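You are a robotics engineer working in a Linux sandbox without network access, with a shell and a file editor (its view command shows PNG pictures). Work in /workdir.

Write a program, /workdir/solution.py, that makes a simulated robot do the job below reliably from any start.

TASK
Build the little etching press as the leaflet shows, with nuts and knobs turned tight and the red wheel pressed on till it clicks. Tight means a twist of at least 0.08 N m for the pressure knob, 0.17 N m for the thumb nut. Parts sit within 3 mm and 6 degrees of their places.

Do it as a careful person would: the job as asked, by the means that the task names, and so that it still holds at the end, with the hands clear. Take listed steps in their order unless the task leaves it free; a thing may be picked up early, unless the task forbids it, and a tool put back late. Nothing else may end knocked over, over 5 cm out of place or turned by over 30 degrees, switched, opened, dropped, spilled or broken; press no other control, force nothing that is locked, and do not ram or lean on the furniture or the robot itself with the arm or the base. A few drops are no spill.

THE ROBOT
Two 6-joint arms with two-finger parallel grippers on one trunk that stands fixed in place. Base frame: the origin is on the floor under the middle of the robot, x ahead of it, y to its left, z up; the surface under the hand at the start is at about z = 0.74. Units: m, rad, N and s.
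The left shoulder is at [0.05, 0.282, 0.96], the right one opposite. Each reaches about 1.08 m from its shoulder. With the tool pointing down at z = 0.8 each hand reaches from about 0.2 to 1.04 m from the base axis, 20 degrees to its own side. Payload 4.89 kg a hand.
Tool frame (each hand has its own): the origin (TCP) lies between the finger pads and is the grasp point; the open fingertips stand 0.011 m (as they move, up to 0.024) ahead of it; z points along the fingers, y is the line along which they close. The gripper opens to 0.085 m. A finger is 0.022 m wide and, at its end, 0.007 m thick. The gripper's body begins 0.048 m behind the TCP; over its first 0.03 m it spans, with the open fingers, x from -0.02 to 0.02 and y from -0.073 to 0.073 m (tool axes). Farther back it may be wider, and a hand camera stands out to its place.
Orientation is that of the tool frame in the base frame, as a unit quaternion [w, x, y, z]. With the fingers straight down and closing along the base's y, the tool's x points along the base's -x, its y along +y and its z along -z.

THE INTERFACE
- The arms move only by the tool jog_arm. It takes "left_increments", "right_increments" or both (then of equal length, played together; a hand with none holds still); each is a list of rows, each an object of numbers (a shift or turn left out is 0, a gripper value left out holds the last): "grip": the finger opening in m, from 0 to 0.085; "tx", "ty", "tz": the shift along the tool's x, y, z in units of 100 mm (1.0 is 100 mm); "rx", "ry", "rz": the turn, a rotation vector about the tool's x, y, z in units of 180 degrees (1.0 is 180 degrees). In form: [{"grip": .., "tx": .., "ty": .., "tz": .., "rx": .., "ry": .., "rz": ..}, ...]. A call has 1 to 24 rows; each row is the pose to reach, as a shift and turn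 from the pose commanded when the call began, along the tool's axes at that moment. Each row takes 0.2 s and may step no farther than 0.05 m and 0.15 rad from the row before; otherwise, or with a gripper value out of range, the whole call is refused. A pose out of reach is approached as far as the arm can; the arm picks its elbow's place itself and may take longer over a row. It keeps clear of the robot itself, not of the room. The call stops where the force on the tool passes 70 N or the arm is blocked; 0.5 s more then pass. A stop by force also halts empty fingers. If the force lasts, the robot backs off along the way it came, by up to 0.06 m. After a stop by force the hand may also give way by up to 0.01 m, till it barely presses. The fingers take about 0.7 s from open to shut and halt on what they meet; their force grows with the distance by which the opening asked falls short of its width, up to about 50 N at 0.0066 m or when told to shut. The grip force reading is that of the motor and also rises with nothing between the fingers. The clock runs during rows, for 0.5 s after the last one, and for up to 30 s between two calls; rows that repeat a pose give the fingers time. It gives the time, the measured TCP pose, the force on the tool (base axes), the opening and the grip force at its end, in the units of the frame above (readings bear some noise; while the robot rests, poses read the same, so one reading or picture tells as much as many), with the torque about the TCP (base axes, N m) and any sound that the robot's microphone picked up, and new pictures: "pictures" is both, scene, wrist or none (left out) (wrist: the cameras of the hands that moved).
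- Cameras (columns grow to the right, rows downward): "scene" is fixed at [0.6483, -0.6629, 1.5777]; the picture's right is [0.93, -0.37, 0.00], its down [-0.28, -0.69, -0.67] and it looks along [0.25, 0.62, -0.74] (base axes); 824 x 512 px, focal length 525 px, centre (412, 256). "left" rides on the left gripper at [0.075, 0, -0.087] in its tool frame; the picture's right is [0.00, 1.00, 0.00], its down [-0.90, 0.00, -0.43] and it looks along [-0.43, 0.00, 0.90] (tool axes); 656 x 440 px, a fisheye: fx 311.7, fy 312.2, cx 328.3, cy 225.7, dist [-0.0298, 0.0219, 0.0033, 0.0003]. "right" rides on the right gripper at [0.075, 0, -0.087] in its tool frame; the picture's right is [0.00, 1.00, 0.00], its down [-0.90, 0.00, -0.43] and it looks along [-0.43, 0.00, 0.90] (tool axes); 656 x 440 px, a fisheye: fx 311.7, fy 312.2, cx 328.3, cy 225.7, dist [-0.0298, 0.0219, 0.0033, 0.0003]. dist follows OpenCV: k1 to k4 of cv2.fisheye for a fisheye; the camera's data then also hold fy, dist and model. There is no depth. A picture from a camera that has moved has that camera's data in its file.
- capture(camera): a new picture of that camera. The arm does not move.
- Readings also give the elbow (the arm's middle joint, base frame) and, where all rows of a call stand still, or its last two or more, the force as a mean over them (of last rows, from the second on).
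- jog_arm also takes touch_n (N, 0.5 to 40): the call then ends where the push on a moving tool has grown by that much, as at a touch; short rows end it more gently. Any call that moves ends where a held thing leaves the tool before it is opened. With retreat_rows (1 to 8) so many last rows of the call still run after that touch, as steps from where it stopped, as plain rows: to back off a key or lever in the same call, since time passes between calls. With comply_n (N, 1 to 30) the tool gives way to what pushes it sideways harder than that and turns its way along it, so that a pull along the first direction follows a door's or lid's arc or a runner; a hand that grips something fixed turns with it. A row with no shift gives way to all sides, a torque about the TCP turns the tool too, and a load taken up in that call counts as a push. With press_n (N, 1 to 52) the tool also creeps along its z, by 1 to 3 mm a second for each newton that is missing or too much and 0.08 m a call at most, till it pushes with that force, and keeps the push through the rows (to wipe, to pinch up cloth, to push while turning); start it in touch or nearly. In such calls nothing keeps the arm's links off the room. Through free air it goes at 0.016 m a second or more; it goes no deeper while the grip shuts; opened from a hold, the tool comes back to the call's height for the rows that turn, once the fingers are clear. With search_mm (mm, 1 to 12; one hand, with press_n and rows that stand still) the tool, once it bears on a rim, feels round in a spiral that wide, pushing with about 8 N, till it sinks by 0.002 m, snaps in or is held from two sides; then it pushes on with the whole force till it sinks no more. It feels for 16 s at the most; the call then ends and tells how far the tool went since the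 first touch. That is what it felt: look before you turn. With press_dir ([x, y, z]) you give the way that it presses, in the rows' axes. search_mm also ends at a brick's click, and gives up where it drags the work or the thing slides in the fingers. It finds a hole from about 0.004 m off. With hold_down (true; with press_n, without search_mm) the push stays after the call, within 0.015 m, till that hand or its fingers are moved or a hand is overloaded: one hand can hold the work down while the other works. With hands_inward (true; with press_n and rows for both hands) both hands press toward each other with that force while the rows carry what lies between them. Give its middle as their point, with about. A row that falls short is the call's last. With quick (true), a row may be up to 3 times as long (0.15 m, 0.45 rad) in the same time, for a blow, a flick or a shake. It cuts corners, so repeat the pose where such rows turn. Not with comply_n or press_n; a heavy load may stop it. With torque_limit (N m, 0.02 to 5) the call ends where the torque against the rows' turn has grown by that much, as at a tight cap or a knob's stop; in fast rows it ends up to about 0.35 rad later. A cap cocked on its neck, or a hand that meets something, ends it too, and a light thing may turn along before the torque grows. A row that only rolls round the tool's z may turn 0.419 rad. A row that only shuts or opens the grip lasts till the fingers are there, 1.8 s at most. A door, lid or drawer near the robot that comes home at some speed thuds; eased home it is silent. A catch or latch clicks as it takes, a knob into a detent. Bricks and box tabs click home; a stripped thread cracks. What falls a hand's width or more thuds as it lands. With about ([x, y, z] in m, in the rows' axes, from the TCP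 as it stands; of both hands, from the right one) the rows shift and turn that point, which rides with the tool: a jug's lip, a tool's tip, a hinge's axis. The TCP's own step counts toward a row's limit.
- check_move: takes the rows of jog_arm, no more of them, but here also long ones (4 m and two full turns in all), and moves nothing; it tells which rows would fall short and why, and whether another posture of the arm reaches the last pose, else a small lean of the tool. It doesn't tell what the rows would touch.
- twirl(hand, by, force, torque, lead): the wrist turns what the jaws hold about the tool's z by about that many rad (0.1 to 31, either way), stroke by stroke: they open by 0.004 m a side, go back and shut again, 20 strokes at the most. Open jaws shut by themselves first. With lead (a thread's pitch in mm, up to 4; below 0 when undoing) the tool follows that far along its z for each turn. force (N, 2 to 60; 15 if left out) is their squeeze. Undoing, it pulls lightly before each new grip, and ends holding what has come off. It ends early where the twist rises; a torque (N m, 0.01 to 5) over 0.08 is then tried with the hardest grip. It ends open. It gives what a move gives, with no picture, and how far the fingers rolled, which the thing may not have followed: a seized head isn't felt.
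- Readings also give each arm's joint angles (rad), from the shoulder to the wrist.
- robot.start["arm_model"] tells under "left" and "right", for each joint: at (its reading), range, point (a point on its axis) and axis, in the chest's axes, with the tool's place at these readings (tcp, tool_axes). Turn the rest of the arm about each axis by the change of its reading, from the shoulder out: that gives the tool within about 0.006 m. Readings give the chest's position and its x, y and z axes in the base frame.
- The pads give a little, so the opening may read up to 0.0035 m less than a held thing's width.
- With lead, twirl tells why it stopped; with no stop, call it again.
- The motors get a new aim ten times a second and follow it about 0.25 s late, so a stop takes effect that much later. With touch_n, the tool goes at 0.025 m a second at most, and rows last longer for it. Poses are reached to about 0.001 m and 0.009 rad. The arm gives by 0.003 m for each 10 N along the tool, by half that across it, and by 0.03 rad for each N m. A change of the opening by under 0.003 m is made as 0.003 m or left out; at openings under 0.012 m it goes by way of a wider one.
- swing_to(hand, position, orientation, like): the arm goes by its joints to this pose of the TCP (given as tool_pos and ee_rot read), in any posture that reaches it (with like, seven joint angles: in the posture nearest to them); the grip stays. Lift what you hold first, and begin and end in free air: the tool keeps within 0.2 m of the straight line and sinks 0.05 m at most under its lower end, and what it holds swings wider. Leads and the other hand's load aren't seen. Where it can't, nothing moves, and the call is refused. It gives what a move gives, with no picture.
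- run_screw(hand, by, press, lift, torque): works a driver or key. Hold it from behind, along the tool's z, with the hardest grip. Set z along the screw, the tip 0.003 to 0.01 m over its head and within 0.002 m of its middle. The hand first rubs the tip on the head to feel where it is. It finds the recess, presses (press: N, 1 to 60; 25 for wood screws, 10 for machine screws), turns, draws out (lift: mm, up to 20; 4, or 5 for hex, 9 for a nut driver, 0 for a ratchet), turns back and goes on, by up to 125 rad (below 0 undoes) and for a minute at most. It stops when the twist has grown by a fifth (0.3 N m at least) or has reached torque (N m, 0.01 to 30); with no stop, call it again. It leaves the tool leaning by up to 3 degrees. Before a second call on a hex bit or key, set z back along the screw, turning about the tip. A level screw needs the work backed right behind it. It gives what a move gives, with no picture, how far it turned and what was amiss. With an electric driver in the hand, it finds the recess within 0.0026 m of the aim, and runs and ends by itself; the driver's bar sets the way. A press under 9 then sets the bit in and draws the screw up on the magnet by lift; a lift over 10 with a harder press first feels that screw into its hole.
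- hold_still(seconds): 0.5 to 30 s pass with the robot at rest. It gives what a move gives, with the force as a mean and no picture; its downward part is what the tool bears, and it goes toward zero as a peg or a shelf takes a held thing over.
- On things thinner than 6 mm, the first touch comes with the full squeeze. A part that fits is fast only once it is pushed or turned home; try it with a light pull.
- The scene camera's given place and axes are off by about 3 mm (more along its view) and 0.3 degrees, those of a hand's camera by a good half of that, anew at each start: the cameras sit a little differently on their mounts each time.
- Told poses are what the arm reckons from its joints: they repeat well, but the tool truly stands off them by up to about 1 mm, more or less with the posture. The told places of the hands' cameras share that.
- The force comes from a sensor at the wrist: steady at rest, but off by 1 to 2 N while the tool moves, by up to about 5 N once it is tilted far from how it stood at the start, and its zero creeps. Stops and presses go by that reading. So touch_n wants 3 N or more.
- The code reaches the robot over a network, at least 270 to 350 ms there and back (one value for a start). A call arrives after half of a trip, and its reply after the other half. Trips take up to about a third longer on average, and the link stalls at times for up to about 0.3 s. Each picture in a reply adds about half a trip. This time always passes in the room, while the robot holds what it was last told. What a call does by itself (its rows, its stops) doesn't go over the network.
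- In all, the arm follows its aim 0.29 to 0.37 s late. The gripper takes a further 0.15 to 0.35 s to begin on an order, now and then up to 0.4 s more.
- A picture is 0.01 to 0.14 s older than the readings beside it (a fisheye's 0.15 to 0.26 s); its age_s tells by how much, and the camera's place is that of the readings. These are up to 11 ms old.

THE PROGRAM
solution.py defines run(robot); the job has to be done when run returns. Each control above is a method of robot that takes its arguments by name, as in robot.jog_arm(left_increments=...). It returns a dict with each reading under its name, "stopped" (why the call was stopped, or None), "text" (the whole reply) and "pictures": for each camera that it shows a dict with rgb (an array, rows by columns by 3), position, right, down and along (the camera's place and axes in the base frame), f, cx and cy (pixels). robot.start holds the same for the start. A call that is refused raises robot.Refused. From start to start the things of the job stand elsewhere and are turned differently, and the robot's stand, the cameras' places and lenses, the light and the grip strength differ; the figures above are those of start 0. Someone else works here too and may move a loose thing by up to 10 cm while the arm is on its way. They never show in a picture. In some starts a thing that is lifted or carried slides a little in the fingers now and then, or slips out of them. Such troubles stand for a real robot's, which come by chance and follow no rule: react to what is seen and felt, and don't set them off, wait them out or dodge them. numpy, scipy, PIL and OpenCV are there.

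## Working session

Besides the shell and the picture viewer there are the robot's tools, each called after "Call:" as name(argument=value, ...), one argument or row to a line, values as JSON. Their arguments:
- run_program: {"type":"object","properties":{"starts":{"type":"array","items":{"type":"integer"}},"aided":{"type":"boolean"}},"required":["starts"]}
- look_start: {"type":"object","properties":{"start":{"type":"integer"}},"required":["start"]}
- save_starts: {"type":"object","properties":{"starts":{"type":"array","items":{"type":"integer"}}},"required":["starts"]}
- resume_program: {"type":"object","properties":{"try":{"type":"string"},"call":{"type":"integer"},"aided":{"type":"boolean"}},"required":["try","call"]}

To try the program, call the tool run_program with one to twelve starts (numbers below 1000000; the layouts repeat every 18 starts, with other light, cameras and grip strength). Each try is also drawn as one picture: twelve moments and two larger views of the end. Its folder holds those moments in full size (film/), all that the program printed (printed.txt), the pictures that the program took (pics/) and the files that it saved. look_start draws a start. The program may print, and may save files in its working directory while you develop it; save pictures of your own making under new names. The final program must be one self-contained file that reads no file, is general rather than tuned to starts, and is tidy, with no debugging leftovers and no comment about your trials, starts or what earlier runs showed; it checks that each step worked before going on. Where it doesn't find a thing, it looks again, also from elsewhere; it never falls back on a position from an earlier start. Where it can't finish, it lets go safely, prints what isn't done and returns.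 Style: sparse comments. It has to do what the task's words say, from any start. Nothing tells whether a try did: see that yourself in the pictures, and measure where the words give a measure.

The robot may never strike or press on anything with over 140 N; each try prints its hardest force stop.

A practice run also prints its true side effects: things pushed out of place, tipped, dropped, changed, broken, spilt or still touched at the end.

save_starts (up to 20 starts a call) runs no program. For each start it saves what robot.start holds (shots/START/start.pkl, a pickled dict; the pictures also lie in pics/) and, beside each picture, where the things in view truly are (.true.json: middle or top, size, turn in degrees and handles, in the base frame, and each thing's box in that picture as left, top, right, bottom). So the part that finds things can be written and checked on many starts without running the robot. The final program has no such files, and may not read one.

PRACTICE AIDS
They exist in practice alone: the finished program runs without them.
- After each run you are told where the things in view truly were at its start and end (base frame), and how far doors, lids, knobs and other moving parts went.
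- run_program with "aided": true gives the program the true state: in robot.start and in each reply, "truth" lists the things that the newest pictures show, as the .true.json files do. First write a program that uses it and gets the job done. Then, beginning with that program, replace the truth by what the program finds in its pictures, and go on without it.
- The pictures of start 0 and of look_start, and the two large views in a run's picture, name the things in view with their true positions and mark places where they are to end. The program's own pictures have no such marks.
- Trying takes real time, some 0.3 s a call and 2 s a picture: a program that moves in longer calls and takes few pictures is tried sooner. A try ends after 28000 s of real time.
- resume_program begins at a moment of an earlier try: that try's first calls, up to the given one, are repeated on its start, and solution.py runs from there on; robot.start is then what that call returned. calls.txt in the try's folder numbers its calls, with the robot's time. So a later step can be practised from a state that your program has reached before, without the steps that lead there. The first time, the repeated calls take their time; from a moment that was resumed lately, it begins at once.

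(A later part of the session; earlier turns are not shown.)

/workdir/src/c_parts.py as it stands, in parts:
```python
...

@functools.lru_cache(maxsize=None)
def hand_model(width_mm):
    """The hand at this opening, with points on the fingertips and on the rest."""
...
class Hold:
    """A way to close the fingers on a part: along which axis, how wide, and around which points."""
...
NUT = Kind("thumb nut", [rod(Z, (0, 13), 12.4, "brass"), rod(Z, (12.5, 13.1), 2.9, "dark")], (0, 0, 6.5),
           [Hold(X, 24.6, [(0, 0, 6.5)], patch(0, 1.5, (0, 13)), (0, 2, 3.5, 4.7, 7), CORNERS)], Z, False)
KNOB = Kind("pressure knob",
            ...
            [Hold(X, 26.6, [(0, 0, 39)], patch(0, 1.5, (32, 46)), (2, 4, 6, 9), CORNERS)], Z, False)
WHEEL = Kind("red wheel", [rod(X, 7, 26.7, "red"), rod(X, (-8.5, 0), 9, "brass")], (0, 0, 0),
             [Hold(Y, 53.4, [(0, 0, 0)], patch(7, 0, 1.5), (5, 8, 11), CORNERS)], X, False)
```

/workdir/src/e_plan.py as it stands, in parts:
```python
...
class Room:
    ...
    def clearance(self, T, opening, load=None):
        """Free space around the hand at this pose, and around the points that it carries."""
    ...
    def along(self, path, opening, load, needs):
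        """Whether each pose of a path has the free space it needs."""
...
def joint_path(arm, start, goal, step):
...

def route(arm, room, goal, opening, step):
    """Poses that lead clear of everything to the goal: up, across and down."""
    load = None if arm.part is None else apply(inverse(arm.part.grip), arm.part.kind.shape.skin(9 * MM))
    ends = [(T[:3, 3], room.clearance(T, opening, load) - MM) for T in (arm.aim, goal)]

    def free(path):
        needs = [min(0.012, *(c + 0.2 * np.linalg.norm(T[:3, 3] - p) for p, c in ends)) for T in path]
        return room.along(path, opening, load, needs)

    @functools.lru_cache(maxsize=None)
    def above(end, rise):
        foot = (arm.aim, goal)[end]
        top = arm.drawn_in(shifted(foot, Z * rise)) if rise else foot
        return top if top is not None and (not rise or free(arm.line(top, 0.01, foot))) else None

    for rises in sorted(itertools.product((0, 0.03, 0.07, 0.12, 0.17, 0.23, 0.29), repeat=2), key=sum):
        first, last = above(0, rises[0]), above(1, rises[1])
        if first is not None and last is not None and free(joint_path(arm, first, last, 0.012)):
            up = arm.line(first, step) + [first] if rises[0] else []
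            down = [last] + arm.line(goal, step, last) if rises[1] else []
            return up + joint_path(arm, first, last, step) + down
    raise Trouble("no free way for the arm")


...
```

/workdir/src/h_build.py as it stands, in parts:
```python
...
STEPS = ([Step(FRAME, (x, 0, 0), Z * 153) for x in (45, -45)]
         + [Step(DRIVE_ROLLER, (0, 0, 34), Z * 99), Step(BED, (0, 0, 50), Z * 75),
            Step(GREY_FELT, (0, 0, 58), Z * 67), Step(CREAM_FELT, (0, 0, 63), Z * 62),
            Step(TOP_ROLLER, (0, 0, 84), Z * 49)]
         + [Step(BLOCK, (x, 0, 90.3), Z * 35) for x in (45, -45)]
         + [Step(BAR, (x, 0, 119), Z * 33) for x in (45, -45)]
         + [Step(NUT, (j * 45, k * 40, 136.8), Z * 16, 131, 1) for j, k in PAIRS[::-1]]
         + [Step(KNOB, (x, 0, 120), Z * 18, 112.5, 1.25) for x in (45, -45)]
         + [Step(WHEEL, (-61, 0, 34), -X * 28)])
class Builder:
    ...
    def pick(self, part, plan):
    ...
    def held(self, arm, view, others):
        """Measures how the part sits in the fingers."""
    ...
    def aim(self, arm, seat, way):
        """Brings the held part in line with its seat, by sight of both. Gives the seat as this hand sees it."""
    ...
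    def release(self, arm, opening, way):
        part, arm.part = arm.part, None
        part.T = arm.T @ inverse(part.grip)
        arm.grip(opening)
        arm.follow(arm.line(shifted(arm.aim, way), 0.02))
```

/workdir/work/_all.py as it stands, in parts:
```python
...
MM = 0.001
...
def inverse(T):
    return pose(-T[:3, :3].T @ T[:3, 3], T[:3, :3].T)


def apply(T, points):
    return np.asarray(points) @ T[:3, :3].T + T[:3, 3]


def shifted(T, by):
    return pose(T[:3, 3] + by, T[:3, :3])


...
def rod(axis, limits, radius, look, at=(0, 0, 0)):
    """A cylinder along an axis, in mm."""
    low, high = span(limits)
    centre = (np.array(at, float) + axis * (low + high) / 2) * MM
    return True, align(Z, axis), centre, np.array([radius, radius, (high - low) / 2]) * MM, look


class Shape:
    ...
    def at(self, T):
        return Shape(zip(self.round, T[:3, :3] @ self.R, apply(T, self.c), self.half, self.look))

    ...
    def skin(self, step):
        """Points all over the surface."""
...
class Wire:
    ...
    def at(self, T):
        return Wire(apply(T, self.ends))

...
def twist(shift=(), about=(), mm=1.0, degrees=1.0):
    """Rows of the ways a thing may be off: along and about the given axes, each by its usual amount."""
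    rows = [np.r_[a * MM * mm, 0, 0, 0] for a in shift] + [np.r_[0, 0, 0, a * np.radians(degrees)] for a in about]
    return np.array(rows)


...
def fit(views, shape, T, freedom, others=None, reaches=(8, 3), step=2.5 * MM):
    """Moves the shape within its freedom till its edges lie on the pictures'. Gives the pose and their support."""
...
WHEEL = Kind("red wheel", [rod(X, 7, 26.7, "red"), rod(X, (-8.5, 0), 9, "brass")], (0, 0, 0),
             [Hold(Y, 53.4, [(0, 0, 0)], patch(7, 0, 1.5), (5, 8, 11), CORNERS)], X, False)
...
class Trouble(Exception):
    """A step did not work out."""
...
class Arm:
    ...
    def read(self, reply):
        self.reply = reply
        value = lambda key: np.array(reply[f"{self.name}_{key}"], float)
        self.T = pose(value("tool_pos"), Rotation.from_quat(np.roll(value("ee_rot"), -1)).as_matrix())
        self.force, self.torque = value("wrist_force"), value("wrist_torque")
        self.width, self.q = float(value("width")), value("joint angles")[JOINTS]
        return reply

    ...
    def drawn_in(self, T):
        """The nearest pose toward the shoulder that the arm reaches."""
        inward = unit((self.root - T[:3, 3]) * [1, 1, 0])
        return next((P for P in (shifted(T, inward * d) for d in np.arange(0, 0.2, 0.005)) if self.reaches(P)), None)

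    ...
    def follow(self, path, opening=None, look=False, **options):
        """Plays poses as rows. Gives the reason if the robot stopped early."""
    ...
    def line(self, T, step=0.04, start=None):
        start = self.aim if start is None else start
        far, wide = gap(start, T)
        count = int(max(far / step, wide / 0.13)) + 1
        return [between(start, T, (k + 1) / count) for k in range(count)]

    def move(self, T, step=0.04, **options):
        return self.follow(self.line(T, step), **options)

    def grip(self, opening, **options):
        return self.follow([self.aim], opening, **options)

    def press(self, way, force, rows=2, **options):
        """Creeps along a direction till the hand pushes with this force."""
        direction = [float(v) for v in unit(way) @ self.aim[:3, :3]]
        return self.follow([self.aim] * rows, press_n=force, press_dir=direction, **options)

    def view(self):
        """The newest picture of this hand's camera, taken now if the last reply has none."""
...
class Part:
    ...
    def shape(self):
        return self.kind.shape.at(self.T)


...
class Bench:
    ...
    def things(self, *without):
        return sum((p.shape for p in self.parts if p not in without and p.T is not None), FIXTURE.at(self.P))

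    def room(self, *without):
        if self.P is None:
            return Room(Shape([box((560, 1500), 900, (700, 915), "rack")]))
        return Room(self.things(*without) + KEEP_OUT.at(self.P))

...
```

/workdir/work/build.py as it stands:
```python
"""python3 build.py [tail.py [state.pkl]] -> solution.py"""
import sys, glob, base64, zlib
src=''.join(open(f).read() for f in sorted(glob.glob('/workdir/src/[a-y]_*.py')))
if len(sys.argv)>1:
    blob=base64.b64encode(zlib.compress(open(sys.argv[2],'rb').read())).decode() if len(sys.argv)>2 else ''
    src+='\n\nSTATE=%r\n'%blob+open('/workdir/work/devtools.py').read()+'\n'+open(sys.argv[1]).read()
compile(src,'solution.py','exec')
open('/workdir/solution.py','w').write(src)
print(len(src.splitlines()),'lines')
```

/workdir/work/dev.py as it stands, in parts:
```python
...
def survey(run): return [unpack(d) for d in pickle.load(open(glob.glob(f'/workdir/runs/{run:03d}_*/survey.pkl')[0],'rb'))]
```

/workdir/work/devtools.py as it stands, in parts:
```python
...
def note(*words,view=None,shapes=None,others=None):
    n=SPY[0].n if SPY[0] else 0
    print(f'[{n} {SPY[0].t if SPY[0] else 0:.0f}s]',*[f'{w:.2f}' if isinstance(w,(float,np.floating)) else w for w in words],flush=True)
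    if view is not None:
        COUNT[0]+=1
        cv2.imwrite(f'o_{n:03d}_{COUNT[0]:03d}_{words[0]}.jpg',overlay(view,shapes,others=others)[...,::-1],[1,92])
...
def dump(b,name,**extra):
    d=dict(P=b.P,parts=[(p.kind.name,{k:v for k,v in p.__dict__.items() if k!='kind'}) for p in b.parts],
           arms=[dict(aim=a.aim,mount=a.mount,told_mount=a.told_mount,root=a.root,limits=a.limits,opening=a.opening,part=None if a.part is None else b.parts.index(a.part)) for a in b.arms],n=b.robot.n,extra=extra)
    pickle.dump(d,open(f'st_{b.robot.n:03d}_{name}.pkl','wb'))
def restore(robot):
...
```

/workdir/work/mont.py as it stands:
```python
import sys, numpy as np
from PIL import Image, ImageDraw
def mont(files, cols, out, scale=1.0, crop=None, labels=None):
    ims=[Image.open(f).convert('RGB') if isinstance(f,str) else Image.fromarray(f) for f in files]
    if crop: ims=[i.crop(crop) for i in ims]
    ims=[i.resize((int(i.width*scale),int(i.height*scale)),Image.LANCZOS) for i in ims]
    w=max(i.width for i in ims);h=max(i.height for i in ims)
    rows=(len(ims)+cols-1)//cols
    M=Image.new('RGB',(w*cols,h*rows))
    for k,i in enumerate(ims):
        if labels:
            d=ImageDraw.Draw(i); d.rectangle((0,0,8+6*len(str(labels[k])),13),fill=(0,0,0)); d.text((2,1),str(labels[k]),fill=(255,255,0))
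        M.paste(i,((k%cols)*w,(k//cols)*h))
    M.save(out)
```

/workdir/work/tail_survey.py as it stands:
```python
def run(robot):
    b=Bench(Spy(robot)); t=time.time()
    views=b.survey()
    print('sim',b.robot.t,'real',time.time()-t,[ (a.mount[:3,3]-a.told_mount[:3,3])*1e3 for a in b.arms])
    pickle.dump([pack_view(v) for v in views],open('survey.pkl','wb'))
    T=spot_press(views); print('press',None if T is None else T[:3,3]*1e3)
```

```bash
cd /workdir
sed -i 's/(x, 0, 120), Z \* 18, 112.5, 1.25)/(x, 0, 121.2), Z * 17, 114, 1.25)/' src/h_build.py
cd work; ls ../runs/014_start0/*.pkl; cat > tail_g.py <<'E'
def run(robot):
    b,ex=restore(robot); B=Builder(b); spy=b.robot
    step=STEPS[17]
    part=[p for p in b.parts if p.kind is WHEEL][0]
    plan=B.plan(part,step); arm=plan.arm
    note('plan',arm.name,plan.grip[:3,3]*1e3,(plan.poses[1]@plan.grip)[:3,2])
    B.pick(part,plan)
    seat=B.aim(arm,plan.poses[1],step.way)
    dump(b,'aimed',seat=seat)
    h=lambda: (inverse(b.P)@arm.T@inverse(part.grip))[:3,3]*1e3
    last=lambda: [l for l in arm.reply['text'].splitlines() if not l.startswith(('left','right','time','chest'))]
    arm.move(shifted(arm.aim,X*0.03),0.004,touch_n=6); note('wheel at',h(),last())
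    arm.press(X,6); note('wheel at',h(),arm.force,arm.torque,last())
    arm.follow([arm.aim]*2,None,True); v=arm.view(); B.held(arm,v,b.things(part)); note('touch',view=v,shapes=[part.shape])
    for f in (15,25,35,45,52):
        arm.press(X,f,4); note('wheel at',f,h(),arm.force,arm.torque,last(),[k for k in arm.reply if not k.startswith(('left','right','chest'))])
    arm.follow([arm.aim]*2,None,True); v=arm.view(); B.held(arm,v,b.things(part)); note('pressed',h(),view=v,shapes=[part.shape])
    B.release(arm,plan.openings[1],step.way)
    arm.follow([arm.aim]*2,None,True); v=arm.view()
    T,s=fit([v],WHEEL.shape,part.T,twist((X,Y,Z),(),2),b.things(part)); note('wheel',(inverse(b.P)@T)[:3,3]*1e3,s,view=v,shapes=[WHEEL.shape.at(T)])
E
python3 build.py tail_g.py ../runs/014_start0/st_321_end.pkl
```

```text
../runs/014_start0/st_263_on.pkl
../runs/014_start0/st_303_snug.pkl
../runs/014_start0/st_321_end.pkl
1140 lines
```

Call:
resume_program(
  try="014_start0",
  call=321,
)

```text
start 0: the program crashed; ended at 990 s after 5 calls; force stops 0; side effects: press wheel is still touched; picture: runs/015_start0/film.png
truly, at the start (base frame, m): drive roller middle [0.906, -0.111, 0.765], turned -90.0 degrees; top roller middle [0.915, -0.181, 0.765], turned -90.0 degrees; press bed middle [0.867, 0.33, 0.761], turned -90.0 degrees; grey press felt middle [0.778, 0.33, 0.759], turned -90.0 degrees; cream press felt middle [0.693, 0.33, 0.759], turned -90.0 degrees; side frame middle [0.95, 0.395, 0.809], turned -90.0 degrees; bearing block middle [0.745, -0.048, 0.76], turned 136.0 degrees; bridge bar middle [0.818, -0.132, 0.755], turned 93.0 degrees; side frame middle [0.95, 0.26, 0.809], turned -90.0 degrees; bearing block middle [0.707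, 0.101, 0.76], turned 94.0 degrees; bridge bar middle [0.782, -0.307, 0.755], turned 95.0 degrees; thumb nut middle [0.631, 0.046, 0.749], turned -87.0 degrees; thumb nut middle [0.67, -0.113, 0.755], turned 125.0 degrees; thumb nut middle [0.749, -0.224, 0.755], turned -90.0 degrees; thumb nut middle [0.843, -0.231, 0.755], turned -8.0 degrees; pressure knob middle [0.69, -0.23, 0.774], turned -90.0 degrees
truly, at the end (base frame, m): drive roller middle [0.835, 0.061, 0.795], turned -90.0 degrees; top roller middle [0.844, 0.061, 0.845], turned -90.0 degrees; press bed middle [0.845, 0.063, 0.815], turned 90.0 degrees; grey press felt middle [0.843, 0.063, 0.821], turned 90.0 degrees; cream press felt middle [0.845, 0.063, 0.826], turned -90.0 degrees; side frame middle [0.889, 0.061, 0.821], turned -90.0 degrees; bearing block middle [0.889, 0.061, 0.862], turned 90.0 degrees; bridge bar middle [0.889, 0.06, 0.886], turned 90.0 degrees; side frame middle [0.799, 0.061, 0.821], turned -90.0 degrees; bearing block middle [0.799, 0.061, 0.862], turned 90.0 degrees; bridge bar middle [0.8, 0.061, 0.886], turned -90.0 degrees; thumb nut middle [0.631, 0.046, 0.748], turned -85.0 degrees; thumb nut middle [0.8, 0.101, 0.899], turned 125.0 degrees; thumb nut middle [0.843, -0.231, 0.755], turned -8.0 degrees; pressure knob middle [0.8, 0.061, 0.898], turned -75.0 degrees; hand wheel middle [0.925, -0.272, 0.816], turned -90.0 degrees
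[321 970s] plan right [-12.96   0.    10.45] [ 0.5   0.   -0.87]
[323 982s] hover red wheel 0.74 [ 0.91 -0.34  0.  ]
[324 986s] down None [ 0.45 -0.94  0.15] 0.39
[325 988s] closed 54.10 53.40 [-1.1  1.3  0.4]
Traceback (most recent call last):
  File "solution.py", line 1128, in run
    seat=B.aim(arm,plan.poses[1],step.way)
  File "solution.py", line 951, in aim
    view = bench.go(arm, shifted(seat @ part.grip, way), look=True)
  File "solution.py", line 878, in go
    return self.travel(arm, goal, opening, look)
           ~~~~~~~~~~~^^^^^^^^^^^^^^^^^^^^^^^^^^
  File "solution.py", line 865, in travel
    path = route(arm, self.room(arm.part), goal, width, 0.04 if arm.part is None else 0.03)
  File "solution.py", line 710, in route
    raise Trouble("no free way for the arm")
<run_path>.Trouble: no free way for the arm
```

```bash
cd /workdir; python3 - <<'E'
s=open('src/e_plan.py').read()
old=s[s.index('def route('):s.index('@functools.lru_cache(maxsize=None)\ndef grips_of')]
new='''EXITS = [0 * Z] + [Z * rise for rise in (0.03, 0.07, 0.12, 0.17, 0.23, 0.29)] + [
    way * rise for way in (Z - 0.5 * X, Z - 1.5 * X, Z - 0.5 * Y, Z + 0.5 * Y) for rise in (0.04, 0.1, 0.2)]


def route(arm, room, goal, opening, step):
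    """Poses that lead clear of everything to the goal: out, across and in."""
    load = None if arm.part is None else apply(inverse(arm.part.grip), arm.part.kind.shape.skin(9 * MM))
    ends = [(T[:3, 3], room.clearance(T, opening, load) - MM) for T in (arm.aim, goal)]

    def free(path, slope):
        needs = [min(0.012, *(c + slope * np.linalg.norm(T[:3, 3] - p) for p, c in ends)) for T in path]
        return room.along(path, opening, load, needs)

    @functools.lru_cache(maxsize=None)
    def outside(end, k, slope):
        foot = (arm.aim, goal)[end]
        top = arm.drawn_in(shifted(foot, EXITS[k])) if k else foot
        return top if top is not None and (not k or free(arm.line(top, 0.01, foot), slope)) else None

    pairs = sorted(itertools.product(range(len(EXITS)), repeat=2), key=lambda ks: sum(np.abs(EXITS[k]).sum() for k in ks))
    for slope, (j, k) in itertools.product((0.2, 0.02), pairs):
        first, last = outside(0, j, slope), outside(1, k, slope)
        if first is not None and last is not None and free(joint_path(arm, first, last, 0.012), slope):
            out = arm.line(first, step) + [first] if j else []
            into = [last] + arm.line(goal, step, last) if k else []
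            return out + joint_path(arm, first, last, step) + into
    raise Trouble("no free way for the arm")


'''
s=s.replace(old,new); open('src/e_plan.py','w').write(s)
s=open('src/c_parts.py').read()
s=s.replace('rod(X, 7, 26.7, "red")','rod(X, 7, 26.9, "red")').replace('Hold(Y, 53.4,','Hold(Y, 54,').replace('Hold(X, 24.6,','Hold(X, 24.4,')
open('src/c_parts.py','w').write(s)
E
cd work; python3 build.py tail_g.py ../runs/014_start0/st_321_end.pkl
```

```text
1145 lines
```

Call:
resume_program(
  try="014_start0",
  call=321,
)

```text
start 0: the program ran to its end; ended at 1021 s after 19 calls; force stops 0; side effects: none; picture: runs/016_start0/film.png
truly, at the start (base frame, m): drive roller middle [0.906, -0.111, 0.765], turned -90.0 degrees; top roller middle [0.915, -0.181, 0.765], turned -90.0 degrees; press bed middle [0.867, 0.33, 0.761], turned -90.0 degrees; grey press felt middle [0.778, 0.33, 0.759], turned -90.0 degrees; cream press felt middle [0.693, 0.33, 0.759], turned -90.0 degrees; side frame middle [0.95, 0.395, 0.809], turned -90.0 degrees; bearing block middle [0.745, -0.048, 0.76], turned 136.0 degrees; bridge bar middle [0.818, -0.132, 0.755], turned 93.0 degrees; side frame middle [0.95, 0.26, 0.809], turned -90.0 degrees; bearing block middle [0.707, 0.101, 0.76], turned 94.0 degrees; bridge bar middle [0.782, -0.307, 0.755], turned 95.0 degrees; thumb nut middle [0.631, 0.046, 0.749], turned -87.0 degrees; thumb nut middle [0.67, -0.113, 0.755], turned 125.0 degrees; thumb nut middle [0.749, -0.224, 0.755], turned -90.0 degrees; thumb nut middle [0.843, -0.231, 0.755], turned -8.0 degrees; pressure knob middle [0.69, -0.23, 0.774], turned -90.0 degrees
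truly, at the end (base frame, m): drive roller middle [0.852, 0.062, 0.795], turned -89.0 degrees; top roller middle [0.858, 0.061, 0.845], turned -89.0 degrees; press bed middle [0.859, 0.063, 0.815], turned 91.0 degrees; grey press felt middle [0.858, 0.063, 0.821], turned 91.0 degrees; cream press felt middle [0.86, 0.063, 0.826], turned -89.0 degrees; side frame middle [0.905, 0.062, 0.821], turned -89.0 degrees; bearing block middle [0.905, 0.063, 0.862], turned 91.0 degrees; bridge bar middle [0.904, 0.061, 0.886], turned 91.0 degrees; side frame middle [0.814, 0.061, 0.821], turned -89.0 degrees; bearing block middle [0.814, 0.061, 0.862], turned 91.0 degrees; bridge bar middle [0.815, 0.061, 0.886], turned -89.0 degrees; thumb nut middle [0.631, 0.046, 0.748], turned -85.0 degrees; thumb nut middle [0.814, 0.1, 0.899], turned 126.0 degrees; thumb nut middle [0.75, -0.224, 0.755], turned -90.0 degrees; thumb nut middle [0.845, -0.231, 0.755], turned -8.0 degrees; pressure knob middle [0.815, 0.061, 0.898], turned -74.0 degrees
[321 970s] plan right [-12.9    0.    10.34] [ 0.5   0.   -0.87]
[323 982s] hover red wheel 0.73 [ 0.42 -0.43  0.  ]
[324 985s] down None [ 0.89 -0.93  0.16] 0.21
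[325 988s] closed 53.60 54.00 [-1.9  2.3  1.4]
[327 997s] held 0.69 [ 0.52 -0.24  0.52] [-0.   -0.79 -0.03]
[327 997s] press 0.54 [ 0.04  0.14 -0.9 ] [ 0.04  0.01 -0.02]
[329 1002s] wheel at [-63.74   0.47  33.71] ["stopped in row 8 (right hand): the force on the tool changed by as much as was asked; the commanded pose now lies on the row's line, as far along as the tool got"]
[330 1003s] wheel at [-63.64   0.39  33.61] [-6.1 -0.3  1.5] [ 0.08 -0.1   0.1 ] []
[331 1004s] held 0.67 [-0.38 -0.02  0.03] [ 0.   -0.69 -0.  ]
[331 1004s] touch
[332 1006s] wheel at 15 [-63.84   0.53  33.72] [-15.8  -1.8   2.4] [ 0.11 -0.05  0.08] [] ['stopped', 'text', 'time_s', 'pictures']
[333 1008s] wheel at 25 [-63.65   0.75  33.7 ] [-23.6  -2.6   2.2] [0.1  0.11 0.04] [] ['stopped', 'text', 'time_s', 'pictures']
[334 1010s] wheel at 35 [-60.48   0.87  34.08] [-29.4  -4.2   3.4] [-0.03  0.18 -0.11] ['heard: snap'] ['stopped', 'text', 'time_s', 'heard', 'pictures']
[335 1012s] wheel at 45 [-58.17   1.25  33.89] [-41.1  -6.    5.4] [-0.03  0.24 -0.21] [] ['stopped', 'text', 'time_s', 'pictures']
[336 1014s] wheel at 52 [-44.98   0.5   34.01] [-22.1  -3.6   3.4] [0.15 0.18 0.4 ] [] ['stopped', 'text', 'time_s', 'pictures']
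[337 1015s] held 0.62 [-2.25  0.   -0.15] [ 0.   -0.04 -0.  ]
[337 1015s] pressed [-47.11   0.61  33.88]
[340 1021s] wheel [-48.29   0.76  34.04] 0.73
```

```bash
cd /workdir
cd work; python3 -c "
from dev import *
V=survey(6)
mont([v.rgb.astype(np.uint8) for v in V],4,'m.png',scale=0.62)"
```

```text
(no output)
```

View /workdir/work/m.png

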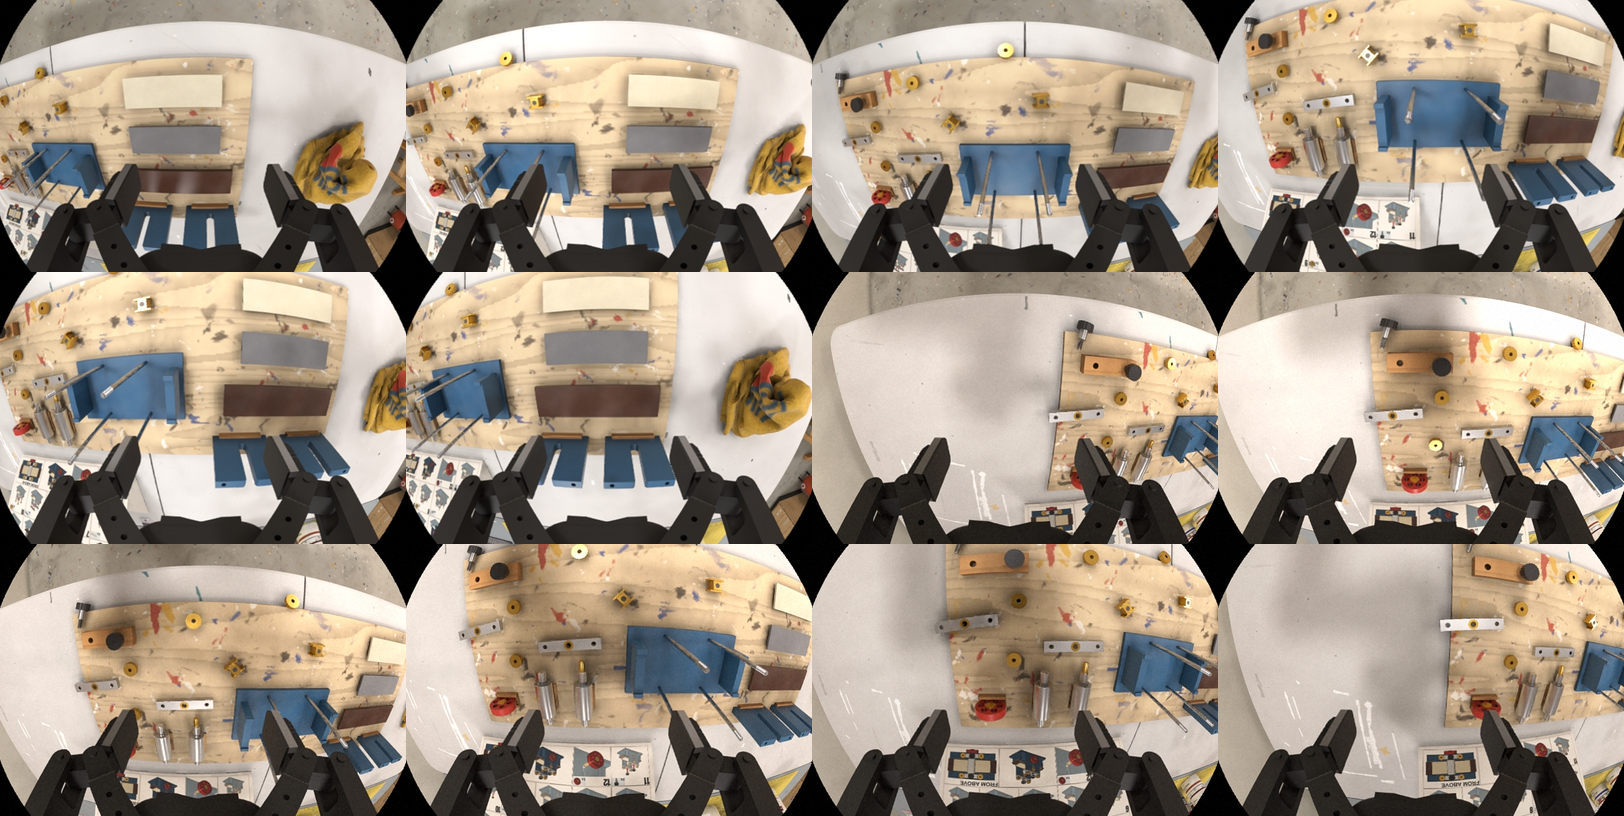

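```bash
cd /workdir/work; python3 build.py tail_survey.py
```

```text
1131 lines
```

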